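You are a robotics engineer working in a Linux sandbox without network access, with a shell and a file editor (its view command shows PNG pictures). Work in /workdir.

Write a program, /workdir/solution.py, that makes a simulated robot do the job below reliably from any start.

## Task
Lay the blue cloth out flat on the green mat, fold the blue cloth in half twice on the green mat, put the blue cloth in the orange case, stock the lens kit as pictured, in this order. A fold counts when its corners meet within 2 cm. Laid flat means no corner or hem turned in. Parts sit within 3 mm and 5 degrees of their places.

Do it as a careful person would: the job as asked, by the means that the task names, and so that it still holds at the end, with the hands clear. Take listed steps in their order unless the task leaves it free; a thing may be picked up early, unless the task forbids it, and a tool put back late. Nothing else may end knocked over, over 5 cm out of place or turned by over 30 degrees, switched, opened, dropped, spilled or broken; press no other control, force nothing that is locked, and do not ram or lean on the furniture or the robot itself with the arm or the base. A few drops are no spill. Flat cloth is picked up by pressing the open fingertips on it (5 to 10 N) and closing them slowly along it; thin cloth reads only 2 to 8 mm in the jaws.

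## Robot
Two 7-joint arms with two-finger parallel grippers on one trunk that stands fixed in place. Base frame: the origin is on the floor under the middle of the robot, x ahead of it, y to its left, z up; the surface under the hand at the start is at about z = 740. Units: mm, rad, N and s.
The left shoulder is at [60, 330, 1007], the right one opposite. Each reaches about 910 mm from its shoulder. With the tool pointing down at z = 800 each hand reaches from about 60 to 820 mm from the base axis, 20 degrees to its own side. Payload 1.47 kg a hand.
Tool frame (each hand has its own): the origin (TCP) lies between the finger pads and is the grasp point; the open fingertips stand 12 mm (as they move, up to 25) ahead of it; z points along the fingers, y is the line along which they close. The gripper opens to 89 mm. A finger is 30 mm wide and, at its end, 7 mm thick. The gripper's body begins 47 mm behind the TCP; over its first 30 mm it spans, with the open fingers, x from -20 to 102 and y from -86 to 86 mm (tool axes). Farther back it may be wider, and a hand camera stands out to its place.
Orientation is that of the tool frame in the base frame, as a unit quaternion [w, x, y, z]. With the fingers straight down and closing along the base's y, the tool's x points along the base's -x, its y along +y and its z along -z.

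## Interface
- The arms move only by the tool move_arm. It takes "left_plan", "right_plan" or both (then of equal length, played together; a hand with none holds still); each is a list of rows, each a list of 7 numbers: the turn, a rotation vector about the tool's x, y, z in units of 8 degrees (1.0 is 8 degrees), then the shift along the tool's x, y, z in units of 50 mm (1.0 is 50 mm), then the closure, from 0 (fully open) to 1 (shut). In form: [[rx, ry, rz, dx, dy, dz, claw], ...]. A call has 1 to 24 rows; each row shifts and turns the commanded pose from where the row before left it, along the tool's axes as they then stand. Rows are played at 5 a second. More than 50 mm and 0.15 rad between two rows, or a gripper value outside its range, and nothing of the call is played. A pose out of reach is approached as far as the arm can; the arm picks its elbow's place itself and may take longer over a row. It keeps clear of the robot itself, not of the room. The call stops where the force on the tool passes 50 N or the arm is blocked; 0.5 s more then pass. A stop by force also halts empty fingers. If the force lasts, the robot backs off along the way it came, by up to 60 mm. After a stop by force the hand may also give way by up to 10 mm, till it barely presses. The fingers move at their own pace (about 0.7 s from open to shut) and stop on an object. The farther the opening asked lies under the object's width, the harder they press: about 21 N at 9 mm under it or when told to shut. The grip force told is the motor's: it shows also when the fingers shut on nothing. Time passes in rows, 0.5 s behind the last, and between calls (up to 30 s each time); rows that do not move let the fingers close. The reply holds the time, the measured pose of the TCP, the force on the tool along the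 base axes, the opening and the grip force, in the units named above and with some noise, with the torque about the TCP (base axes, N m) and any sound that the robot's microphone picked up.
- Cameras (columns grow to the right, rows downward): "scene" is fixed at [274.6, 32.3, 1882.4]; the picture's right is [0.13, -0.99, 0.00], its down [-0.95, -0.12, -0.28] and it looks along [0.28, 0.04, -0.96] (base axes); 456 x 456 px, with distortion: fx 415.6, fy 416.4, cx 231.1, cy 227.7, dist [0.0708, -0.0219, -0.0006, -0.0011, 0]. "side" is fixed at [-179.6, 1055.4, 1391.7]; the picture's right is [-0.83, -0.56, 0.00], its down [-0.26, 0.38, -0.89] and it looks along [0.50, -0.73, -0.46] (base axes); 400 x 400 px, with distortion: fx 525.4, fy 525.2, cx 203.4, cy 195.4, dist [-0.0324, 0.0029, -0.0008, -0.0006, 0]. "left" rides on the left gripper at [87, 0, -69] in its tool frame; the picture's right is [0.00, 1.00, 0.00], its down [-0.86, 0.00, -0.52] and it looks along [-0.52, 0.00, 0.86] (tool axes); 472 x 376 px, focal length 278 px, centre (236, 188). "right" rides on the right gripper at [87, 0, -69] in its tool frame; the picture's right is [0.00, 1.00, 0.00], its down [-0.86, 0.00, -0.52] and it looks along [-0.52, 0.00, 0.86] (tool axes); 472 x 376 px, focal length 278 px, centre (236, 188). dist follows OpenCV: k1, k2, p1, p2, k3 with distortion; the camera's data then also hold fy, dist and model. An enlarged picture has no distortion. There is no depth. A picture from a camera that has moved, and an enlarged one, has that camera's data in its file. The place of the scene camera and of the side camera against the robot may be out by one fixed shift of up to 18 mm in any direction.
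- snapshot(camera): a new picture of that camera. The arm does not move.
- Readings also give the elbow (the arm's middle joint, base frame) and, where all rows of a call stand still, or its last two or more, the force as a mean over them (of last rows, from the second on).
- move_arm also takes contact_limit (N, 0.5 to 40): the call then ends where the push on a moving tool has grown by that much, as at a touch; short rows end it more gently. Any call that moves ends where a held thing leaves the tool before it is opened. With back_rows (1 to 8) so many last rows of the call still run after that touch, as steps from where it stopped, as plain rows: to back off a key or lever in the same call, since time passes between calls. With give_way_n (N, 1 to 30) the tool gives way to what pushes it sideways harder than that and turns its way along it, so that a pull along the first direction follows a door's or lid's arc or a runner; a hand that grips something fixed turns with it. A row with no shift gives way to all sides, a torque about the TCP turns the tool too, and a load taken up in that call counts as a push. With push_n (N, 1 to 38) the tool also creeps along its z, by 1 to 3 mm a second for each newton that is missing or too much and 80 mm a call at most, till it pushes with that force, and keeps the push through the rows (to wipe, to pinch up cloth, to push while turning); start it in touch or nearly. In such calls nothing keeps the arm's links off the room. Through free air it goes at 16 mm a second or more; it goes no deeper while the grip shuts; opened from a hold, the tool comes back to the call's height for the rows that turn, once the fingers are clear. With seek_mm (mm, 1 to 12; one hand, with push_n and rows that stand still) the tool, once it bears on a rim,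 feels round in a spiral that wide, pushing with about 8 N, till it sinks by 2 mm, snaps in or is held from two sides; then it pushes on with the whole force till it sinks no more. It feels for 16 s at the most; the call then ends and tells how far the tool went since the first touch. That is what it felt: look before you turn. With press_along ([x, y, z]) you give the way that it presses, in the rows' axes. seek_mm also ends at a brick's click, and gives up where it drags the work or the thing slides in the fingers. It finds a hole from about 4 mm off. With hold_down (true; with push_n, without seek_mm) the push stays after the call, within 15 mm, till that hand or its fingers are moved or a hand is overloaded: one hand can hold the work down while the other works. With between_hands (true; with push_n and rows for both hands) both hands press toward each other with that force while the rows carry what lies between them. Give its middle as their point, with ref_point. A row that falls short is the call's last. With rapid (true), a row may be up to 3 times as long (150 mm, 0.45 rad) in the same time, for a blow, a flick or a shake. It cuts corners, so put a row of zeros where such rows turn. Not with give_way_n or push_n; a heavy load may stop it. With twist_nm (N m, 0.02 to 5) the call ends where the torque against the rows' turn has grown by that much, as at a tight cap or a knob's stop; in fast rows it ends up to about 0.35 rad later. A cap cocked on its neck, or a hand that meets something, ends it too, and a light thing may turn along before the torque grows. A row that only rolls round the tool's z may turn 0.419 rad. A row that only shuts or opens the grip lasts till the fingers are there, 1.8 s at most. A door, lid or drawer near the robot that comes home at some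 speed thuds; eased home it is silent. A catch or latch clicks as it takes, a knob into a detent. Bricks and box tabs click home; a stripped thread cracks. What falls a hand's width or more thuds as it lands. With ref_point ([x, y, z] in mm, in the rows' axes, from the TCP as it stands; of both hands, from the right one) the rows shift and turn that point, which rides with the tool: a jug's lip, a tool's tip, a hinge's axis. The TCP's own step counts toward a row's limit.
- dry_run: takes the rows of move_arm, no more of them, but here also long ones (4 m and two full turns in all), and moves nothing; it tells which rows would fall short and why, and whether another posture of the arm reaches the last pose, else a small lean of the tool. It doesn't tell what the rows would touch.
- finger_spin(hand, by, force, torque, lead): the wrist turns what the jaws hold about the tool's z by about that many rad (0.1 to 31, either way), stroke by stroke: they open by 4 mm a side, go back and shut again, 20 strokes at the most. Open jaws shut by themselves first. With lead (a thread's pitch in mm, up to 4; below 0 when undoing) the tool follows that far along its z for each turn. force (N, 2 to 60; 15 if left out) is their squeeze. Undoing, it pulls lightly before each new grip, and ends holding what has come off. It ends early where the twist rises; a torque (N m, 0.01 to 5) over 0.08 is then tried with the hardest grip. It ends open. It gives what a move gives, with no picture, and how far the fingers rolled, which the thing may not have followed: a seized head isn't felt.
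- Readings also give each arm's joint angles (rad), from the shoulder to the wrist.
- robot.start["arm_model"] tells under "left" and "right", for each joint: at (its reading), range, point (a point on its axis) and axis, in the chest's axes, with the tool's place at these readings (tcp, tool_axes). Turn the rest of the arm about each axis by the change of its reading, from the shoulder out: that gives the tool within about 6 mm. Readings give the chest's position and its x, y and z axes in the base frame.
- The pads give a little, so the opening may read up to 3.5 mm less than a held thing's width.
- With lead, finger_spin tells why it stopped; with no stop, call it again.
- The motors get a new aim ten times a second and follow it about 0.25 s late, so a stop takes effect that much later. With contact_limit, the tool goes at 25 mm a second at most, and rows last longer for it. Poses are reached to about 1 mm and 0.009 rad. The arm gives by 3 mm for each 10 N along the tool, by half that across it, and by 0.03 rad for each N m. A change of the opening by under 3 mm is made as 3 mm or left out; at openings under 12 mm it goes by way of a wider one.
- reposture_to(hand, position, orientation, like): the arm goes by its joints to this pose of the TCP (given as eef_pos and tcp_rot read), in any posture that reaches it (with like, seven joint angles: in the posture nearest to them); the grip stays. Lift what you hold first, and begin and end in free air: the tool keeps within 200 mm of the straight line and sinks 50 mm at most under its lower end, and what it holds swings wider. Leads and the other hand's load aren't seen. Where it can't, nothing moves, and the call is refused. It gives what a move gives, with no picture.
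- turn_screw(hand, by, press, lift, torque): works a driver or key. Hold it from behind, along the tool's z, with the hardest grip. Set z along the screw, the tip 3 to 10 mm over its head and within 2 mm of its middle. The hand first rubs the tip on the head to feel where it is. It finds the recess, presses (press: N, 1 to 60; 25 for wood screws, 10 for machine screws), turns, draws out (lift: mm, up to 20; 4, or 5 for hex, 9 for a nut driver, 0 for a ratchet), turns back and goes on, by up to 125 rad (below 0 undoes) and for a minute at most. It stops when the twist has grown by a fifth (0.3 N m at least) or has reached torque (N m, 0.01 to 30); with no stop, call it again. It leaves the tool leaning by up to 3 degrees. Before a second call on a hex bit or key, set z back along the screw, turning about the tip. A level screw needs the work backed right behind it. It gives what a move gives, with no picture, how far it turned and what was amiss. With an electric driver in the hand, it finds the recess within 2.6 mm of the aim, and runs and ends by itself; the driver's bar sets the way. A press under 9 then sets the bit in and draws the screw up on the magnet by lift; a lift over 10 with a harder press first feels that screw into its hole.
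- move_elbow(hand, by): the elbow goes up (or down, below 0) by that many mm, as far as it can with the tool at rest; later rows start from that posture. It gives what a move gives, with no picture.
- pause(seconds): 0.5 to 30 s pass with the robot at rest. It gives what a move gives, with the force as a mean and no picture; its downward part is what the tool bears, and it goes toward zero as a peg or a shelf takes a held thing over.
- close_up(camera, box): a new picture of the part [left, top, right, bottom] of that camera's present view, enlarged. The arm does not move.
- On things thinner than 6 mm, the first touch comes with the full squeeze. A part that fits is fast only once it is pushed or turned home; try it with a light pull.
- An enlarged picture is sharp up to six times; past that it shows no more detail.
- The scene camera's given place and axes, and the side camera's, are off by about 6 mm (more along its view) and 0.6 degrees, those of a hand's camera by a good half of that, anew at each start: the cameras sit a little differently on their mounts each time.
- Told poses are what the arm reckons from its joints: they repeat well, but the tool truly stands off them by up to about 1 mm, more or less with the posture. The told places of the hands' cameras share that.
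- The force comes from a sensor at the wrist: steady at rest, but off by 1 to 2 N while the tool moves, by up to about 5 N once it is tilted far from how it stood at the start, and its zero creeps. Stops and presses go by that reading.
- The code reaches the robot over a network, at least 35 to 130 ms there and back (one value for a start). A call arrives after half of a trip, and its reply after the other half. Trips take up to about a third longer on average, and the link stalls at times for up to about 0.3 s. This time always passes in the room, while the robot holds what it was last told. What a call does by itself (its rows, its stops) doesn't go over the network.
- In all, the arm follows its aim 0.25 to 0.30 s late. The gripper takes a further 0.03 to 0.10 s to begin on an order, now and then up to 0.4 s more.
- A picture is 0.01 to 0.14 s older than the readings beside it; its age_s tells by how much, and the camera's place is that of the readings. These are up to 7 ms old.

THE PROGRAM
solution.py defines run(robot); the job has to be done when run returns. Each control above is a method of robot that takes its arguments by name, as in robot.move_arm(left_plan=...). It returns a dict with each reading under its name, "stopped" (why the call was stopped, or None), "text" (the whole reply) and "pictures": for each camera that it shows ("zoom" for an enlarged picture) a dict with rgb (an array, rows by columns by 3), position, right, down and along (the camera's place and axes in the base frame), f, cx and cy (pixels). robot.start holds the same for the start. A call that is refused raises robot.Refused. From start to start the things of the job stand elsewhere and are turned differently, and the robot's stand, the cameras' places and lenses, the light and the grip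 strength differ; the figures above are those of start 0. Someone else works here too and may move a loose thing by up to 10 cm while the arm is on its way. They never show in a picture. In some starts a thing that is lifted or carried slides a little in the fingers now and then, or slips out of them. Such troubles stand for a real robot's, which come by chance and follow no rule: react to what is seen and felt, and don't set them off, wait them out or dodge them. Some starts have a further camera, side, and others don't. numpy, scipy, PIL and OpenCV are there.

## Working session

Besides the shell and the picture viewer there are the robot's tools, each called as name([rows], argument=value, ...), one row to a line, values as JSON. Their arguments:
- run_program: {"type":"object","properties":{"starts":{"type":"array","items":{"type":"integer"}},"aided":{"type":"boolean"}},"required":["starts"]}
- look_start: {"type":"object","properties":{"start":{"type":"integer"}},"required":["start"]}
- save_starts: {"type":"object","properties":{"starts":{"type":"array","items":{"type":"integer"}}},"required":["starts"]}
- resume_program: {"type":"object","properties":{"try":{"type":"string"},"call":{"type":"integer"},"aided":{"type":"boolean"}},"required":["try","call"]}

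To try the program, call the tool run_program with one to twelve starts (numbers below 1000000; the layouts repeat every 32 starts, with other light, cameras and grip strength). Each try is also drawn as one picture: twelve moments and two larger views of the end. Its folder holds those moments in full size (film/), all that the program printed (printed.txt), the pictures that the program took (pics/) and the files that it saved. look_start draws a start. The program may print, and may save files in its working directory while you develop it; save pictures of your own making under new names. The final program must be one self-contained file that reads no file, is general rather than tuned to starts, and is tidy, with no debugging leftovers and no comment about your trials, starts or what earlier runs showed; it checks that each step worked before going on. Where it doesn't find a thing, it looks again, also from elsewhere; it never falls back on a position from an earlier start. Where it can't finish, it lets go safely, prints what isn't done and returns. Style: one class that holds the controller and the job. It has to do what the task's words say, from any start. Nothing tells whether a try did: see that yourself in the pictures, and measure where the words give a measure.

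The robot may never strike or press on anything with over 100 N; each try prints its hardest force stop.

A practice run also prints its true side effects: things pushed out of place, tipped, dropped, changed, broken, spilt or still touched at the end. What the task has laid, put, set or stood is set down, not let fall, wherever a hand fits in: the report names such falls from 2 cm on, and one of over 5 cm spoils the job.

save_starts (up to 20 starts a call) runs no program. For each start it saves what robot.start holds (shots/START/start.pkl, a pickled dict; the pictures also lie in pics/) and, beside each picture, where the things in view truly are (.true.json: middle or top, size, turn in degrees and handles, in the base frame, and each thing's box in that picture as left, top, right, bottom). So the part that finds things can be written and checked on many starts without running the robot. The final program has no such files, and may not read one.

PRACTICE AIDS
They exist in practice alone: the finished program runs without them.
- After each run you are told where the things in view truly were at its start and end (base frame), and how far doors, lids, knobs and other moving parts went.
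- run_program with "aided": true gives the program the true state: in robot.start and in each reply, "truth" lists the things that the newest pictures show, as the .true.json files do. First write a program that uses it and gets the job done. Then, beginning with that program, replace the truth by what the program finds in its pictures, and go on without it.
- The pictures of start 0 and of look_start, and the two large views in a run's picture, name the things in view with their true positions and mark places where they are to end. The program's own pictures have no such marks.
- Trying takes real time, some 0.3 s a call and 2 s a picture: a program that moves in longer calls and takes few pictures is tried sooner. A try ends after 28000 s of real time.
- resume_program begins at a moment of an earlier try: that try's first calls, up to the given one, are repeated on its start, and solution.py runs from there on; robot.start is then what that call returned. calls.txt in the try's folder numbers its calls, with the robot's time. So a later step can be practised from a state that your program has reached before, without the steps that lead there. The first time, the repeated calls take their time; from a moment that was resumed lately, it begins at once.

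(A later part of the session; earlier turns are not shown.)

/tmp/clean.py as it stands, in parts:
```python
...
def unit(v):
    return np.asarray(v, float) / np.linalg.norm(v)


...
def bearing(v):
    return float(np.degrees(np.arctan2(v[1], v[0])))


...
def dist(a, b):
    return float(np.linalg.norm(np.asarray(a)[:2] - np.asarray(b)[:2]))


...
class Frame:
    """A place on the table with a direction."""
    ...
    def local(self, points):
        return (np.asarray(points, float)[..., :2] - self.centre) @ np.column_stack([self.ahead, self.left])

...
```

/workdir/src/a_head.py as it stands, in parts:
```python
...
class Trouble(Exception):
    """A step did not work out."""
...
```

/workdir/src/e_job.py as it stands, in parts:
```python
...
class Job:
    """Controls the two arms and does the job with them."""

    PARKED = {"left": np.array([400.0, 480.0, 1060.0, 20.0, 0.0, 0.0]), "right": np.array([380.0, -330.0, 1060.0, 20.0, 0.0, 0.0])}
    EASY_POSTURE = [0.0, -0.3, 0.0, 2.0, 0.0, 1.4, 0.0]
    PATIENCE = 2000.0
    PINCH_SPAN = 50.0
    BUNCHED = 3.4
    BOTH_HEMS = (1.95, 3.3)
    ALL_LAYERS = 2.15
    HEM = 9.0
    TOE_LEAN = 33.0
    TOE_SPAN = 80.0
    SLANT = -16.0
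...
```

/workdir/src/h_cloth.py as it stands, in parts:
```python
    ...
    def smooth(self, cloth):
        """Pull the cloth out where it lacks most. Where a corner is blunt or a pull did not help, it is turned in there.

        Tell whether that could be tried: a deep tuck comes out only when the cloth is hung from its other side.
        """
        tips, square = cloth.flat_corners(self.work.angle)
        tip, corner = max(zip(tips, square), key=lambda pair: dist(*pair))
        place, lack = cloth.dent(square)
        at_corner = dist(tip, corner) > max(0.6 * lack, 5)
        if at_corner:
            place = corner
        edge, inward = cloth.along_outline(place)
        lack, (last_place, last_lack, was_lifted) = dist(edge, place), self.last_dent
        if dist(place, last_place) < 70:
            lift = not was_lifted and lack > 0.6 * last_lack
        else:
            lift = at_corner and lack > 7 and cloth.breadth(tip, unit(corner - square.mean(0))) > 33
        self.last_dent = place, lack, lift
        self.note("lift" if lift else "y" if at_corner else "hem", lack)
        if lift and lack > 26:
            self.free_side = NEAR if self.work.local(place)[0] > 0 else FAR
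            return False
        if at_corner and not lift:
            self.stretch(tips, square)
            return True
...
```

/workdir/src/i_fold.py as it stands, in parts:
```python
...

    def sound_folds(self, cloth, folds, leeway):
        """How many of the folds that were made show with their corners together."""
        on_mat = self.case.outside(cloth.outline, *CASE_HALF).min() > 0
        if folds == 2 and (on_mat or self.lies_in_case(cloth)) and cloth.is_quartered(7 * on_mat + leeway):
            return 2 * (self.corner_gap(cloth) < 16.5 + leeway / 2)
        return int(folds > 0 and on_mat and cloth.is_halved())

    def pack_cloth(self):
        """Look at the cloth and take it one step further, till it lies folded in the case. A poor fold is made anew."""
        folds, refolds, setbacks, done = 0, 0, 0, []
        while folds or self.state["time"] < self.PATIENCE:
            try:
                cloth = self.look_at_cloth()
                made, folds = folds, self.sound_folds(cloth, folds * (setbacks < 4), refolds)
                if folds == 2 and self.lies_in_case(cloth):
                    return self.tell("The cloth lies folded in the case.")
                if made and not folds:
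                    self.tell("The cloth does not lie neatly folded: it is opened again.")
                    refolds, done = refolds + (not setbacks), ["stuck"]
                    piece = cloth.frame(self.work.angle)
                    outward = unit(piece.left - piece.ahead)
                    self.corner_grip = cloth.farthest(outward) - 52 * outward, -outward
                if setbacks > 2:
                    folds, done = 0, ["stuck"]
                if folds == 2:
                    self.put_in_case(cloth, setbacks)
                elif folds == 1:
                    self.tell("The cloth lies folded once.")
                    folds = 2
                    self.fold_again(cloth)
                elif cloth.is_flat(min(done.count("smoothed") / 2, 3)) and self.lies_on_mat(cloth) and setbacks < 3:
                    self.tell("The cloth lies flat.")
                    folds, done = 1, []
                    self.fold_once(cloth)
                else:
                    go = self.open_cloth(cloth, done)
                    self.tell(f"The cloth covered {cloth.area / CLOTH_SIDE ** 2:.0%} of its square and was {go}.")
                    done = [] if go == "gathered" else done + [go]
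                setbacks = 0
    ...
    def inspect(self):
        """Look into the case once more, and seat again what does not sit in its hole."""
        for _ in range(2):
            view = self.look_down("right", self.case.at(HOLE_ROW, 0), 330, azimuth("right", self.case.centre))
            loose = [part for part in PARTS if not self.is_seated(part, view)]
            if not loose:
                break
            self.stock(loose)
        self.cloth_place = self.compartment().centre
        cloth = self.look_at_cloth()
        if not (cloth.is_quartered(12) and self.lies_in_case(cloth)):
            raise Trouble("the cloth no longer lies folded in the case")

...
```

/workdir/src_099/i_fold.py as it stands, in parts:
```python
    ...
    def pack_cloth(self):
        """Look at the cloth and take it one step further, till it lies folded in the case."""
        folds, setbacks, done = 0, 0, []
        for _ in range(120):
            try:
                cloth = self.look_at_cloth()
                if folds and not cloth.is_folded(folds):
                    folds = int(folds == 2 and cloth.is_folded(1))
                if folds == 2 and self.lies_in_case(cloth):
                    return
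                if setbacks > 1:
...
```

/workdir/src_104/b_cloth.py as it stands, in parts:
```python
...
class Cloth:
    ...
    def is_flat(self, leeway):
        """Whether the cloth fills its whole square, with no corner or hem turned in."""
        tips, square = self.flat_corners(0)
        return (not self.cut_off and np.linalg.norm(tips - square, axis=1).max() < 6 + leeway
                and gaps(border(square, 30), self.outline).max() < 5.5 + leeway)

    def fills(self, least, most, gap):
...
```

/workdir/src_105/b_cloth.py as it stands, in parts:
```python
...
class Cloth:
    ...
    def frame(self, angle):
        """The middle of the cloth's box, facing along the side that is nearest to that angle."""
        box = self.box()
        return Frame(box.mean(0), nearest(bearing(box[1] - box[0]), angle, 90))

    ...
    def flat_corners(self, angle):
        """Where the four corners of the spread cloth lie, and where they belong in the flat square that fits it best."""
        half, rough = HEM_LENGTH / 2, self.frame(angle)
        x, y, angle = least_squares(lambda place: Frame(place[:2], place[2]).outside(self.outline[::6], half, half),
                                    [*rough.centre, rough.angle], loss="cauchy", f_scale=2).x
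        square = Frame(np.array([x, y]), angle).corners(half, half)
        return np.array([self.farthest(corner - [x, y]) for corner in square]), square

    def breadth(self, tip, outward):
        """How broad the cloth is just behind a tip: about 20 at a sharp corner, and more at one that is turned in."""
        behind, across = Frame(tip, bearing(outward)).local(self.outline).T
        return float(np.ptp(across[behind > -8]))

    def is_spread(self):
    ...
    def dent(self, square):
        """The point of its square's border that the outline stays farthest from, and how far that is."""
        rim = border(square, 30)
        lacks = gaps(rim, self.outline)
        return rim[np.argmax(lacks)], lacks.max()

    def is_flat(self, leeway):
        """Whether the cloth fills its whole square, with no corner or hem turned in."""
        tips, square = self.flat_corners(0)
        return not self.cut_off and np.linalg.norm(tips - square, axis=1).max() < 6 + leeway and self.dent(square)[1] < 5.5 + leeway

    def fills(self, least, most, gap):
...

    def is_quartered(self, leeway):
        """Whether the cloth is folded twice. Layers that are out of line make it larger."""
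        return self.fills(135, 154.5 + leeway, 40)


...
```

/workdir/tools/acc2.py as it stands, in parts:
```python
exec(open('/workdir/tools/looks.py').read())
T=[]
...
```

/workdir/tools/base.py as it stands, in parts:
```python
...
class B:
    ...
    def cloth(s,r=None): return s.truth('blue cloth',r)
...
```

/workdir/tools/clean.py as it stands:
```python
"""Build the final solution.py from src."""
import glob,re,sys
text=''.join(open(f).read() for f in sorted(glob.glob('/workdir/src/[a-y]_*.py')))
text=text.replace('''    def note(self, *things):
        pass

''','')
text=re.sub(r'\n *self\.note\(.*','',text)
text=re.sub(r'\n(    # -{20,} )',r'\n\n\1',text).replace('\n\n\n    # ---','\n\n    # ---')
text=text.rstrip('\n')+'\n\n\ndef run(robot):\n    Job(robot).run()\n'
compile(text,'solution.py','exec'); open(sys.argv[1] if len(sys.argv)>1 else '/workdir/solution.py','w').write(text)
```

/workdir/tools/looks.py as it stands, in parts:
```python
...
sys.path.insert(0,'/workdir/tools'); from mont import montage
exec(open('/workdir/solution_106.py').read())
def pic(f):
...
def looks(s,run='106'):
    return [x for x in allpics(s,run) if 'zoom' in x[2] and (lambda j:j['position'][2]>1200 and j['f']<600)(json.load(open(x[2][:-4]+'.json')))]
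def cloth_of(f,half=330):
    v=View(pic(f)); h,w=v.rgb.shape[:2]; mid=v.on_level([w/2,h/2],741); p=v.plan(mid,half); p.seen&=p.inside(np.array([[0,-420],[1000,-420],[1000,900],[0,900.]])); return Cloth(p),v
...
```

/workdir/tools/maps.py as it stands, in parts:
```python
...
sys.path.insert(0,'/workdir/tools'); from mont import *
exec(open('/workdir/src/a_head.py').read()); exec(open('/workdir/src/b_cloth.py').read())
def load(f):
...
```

View /workdir/acc2.png

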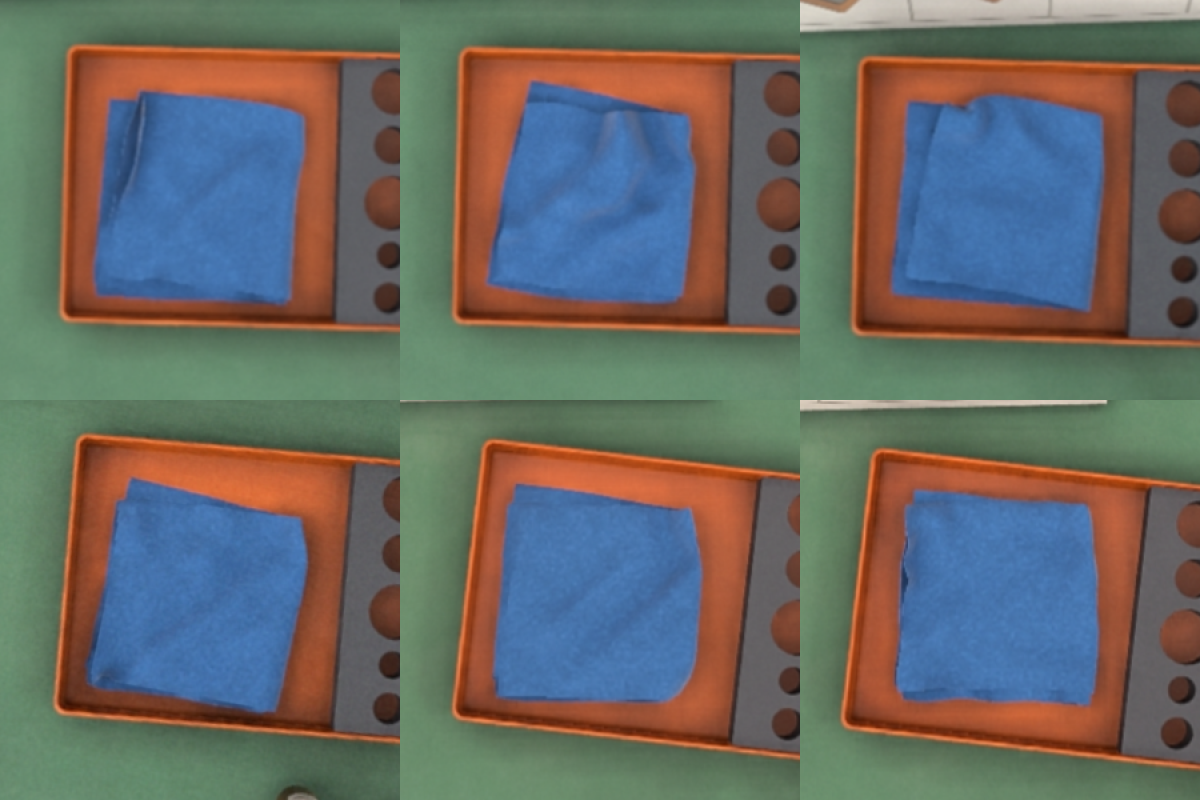

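```bash
cd /workdir && cp -r src src_110 && python3 - <<'E'
def sub(f,a,b):
    s=open(f).read(); assert s.count(a)==1,(f,a,s.count(a)); open(f,'w').write(s.replace(a,b))
B,H,I,J='src/b_cloth.py','src/h_cloth.py','src/i_fold.py','src/e_job.py'
sub(B,'''    def breadth(self, tip, outward):
        """How broad the cloth is just behind a tip: about 20 at a sharp corner, and more at one that is turned in."""
        behind, across = Frame(tip, bearing(outward)).local(self.outline).T
        return float(np.ptp(across[behind > -8]))
''','''    def blunt_corners(self, tips, square):
        """For each tip, whether the cloth is too broad just behind it for a corner that is not turned in."""
        outlines = [Frame(tip, bearing(corner - square.mean(0))).local(self.outline).T for tip, corner in zip(tips, square)]
        return np.array([np.ptp(across[behind > -8]) > 33 for behind, across in outlines])
''')
sub(B,'''        return not self.cut_off and np.linalg.norm(tips - square, axis=1).max() < 6 + leeway and self.dent(square)[1] < 5.5 + leeway
''','''        return (not self.cut_off and np.linalg.norm(tips - square, axis=1).max() < 6 + leeway
                and self.dent(square)[1] < 5.5 + leeway and not self.blunt_corners(tips, square).any())
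''')
sub(B,'''    def is_quartered(self, leeway):''','''    def is_quartered(self, leeway=0):''')
sub(B,'''154.5 + leeway, 40)''','''162.5 + leeway, 40)''')
sub(H,'''        tip, corner = max(zip(tips, square), key=lambda pair: dist(*pair))
''','''        tip, corner, blunt = max(zip(tips, square, cloth.blunt_corners(tips, square)), key=lambda each: dist(*each[:2]) + 3 * each[2])
''')
sub(H,'''lift = at_corner and lack > 7 and cloth.breadth(tip, unit(corner - square.mean(0))) > 33''','''lift = at_corner and blunt and lack > 7''')
sub(I,'''def sound_folds(self, cloth, folds, leeway):''','''def sound_folds(self, cloth, folds):''')
sub(I,'''cloth.is_quartered(7 * on_mat + leeway):''','''cloth.is_quartered():''')
sub(I,'''< 16.5 + leeway / 2)''','''< 16.5)''')
sub(I,'''folds, refolds, setbacks, done = 0, 0, 0, []''','''folds, setbacks, done = 0, 0, []''')
sub(I,'''folds * (setbacks < 4), refolds)''','''folds * (setbacks < 4))''')
sub(I,'''refolds, done = refolds + (not setbacks), ["stuck"]
                    piece = cloth.frame(self.work.angle)''','''piece, done = cloth.frame(self.work.angle), ["stuck"]''')
sub(I,'''min(done.count("smoothed") / 2, 3))''','''min(done.count("smoothed") / 2, 2.3))''')
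sub(I,'''cloth.is_quartered(12)''','''cloth.is_quartered(4)''')
sub(J,'PATIENCE = 2000.0','PATIENCE = 9000.0')
E
grep -n "breadth\|refolds\|is_quartered\|PATIENCE" src/*.py
python3 tools/clean.py && python3 tools/undefined.py solution.py; cp solution.py final.py; wc -l final.py; tail -5 final.py; head -20 final.py
cat > tools/acc3.py <<'E'
exec(open('/workdir/tools/looks.py').read().replace('solution_106','final'))
class Fake:
    def __getattr__(self,n): return lambda *a,**k: print('   ',n)
for s,t in ((219,1554),(214,1954),(212,561),(208,380)):
    c=[x for x in looks(s) if x[0]<=t+0.6]; cl,v=cloth_of(c[-1][2]); print(s,t,cl.is_flat(2.3),cl.blunt_corners(*cl.flat_corners(0)))
    f=Fake(); f.work=Frame(cl.centre,-10); f.last_dent=(np.zeros(2),0.0,False); print(Job.smooth(f,cl),f.last_dent)
E
python3 tools/acc3.py
cat > solution.py <<'E'
import time
def run(robot):
    print("clock", time.time()); robot.pause(seconds=5); print("clock", time.time())
E
```

```text
src/b_cloth.py:194:    def is_quartered(self, leeway=0):
src/e_job.py:10:    PATIENCE = 9000.0
src/i_fold.py:171:        if folds == 2 and (on_mat or self.lies_in_case(cloth)) and cloth.is_quartered():
src/i_fold.py:178:        while folds or self.state["time"] < self.PATIENCE:
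src/i_fold.py:237:        if not (cloth.is_quartered(4) and self.lies_in_case(cloth)):
1951 final.py
                self.park(hand)


def run(robot):
    Job(robot).run()
"""Lay the cloth flat, fold it twice, put it in the case and stock the lens kit.

Lengths are in mm and angles in degrees, in the robot's base frame. A hand's pose is the array
[x, y, z, yaw, tilt, roll]: yaw is the bearing of the tool's x axis (the camera's side), tilt leans
the fingers toward that side, and roll leans them to the left of it.
"""
from contextlib import suppress
from copy import copy
from dataclasses import dataclass
from functools import partial

import cv2
import numpy as np
from scipy.interpolate import CubicHermiteSpline
from scipy.ndimage import gaussian_filter, gaussian_filter1d, map_coordinates, maximum_filter1d
from scipy.optimize import least_squares
from scipy.spatial import KDTree
from scipy.spatial.distance import pdist
from scipy.spatial.transform import Rotation

219 1554 False [False False  True False]
    stretch
True (array([712.57199233, 373.69982719]), 5.101117751979829, False)
214 1954 False [False  True False False]
    park
    turn_out
True (array([698.15093421, -47.64328493]), 7.559583417677801, True)
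212 561 True [False False False False]
    park
    slide
True (array([388.55429575, 157.58170407]), 7.608450722935952, False)
208 380 True [False False False False]
    park
    slide
True (array([674.30238959, 263.79696084]), 3.7124568500671167, False)
```

resume_program(try="106_start209", call=227, aided=true)

```text
start 209: the program ran to its end; ended at 491 s after 1 calls; force stops 0; side effects: none; picture: runs/111_start209/film.png
truly, at the start (base frame, mm): blue cloth middle [697.0, 307.0, 760.0], its own corners [[662.0, 397.0, 744.0], [650.0, 317.0, 741.0], [675.0, 204.0, 741.0], [769.0, 321.0, 741.0]], 23% lying open; green mat top [675.0, 105.0, 740.0], turned 90.0 degrees; orange case top [656.0, -212.0, 744.0], turned -78.0 degrees; lens kit case middle [647.0, -175.0, 754.0], turned 102.0 degrees; lens fluid bottle middle [479.0, -114.0, 778.0], turned -83.0 degrees; swab tube middle [482.0, -46.0, 781.0], turned -85.0 degrees; tissue pot middle [376.0, 76.0, 763.0], turned -4.0 degrees; pen torch middle [469.0, -182.0, 772.0], turned -113.0 degrees; pocket microscope middle [411.0, -105.0, 764.0], turned -176.0 degrees
truly, at the end (base frame, mm): blue cloth middle [525.0, 206.0, 741.0], its own corners [[686.0, 71.0, 741.0], [652.0, 347.0, 749.0], [381.0, 337.0, 741.0], [404.0, 65.0, 741.0]], 98% lying open; green mat top [675.0, 105.0, 740.0], turned 90.0 degrees; orange case top [656.0, -212.0, 744.0], turned -78.0 degrees; lens kit case middle [647.0, -175.0, 754.0], turned 102.0 degrees; lens fluid bottle middle [509.0, -327.0, 778.0], turned -65.0 degrees; swab tube middle [409.0, -216.0, 781.0], turned -21.0 degrees; tissue pot middle [439.0, -296.0, 763.0], turned -51.0 degrees; pen torch middle [389.0, -346.0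, 772.0], turned -128.0 degrees; pocket microscope middle [399.0, -147.0, 764.0], turned 179.0 degrees
clock 1798160139.1460702
clock 1798160142.6096625
```

```bash
cd /workdir && cp final.py solution.py; cat runs/111*/printed.txt
```

```text
clock 1798160139.1460702
clock 1798160142.6096625
```

```bash
cd /workdir && cp final.py solution.py && cat >> solution.py <<E


# Practice only: end these tries before my own deadline. It has no effect on a run begun later.
import time as _time
if _time.time() < $(date -u -d '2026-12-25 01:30:00' +%s):
    Job.PATIENCE = property(lambda self: 9000.0 * (_time.time() < $(date -u -d '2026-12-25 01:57:00' +%s)))
    _act = Job.act

    def _timed_act(self, control, **arguments):
        if _time.time() > $(date -u -d '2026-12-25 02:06:00' +%s):
            raise Trouble("the practice time is over")
        return _act(self, control, **arguments)
    Job.act = _timed_act
E
tail -14 solution.py; python3 -c "
exec(open('solution.py').read()); print(Job.__new__(Job).PATIENCE)"
```

```text
    Job(robot).run()


# Practice only: end these tries before my own deadline. It has no effect on a run begun later.
import time as _time
if _time.time() < 1798162200:
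    Job.PATIENCE = property(lambda self: 9000.0 * (_time.time() < 1798163820))
    _act = Job.act

    def _timed_act(self, control, **arguments):
        if _time.time() > 1798164360:
            raise Trouble("the practice time is over")
        return _act(self, control, **arguments)
    Job.act = _timed_act
9000.0
```

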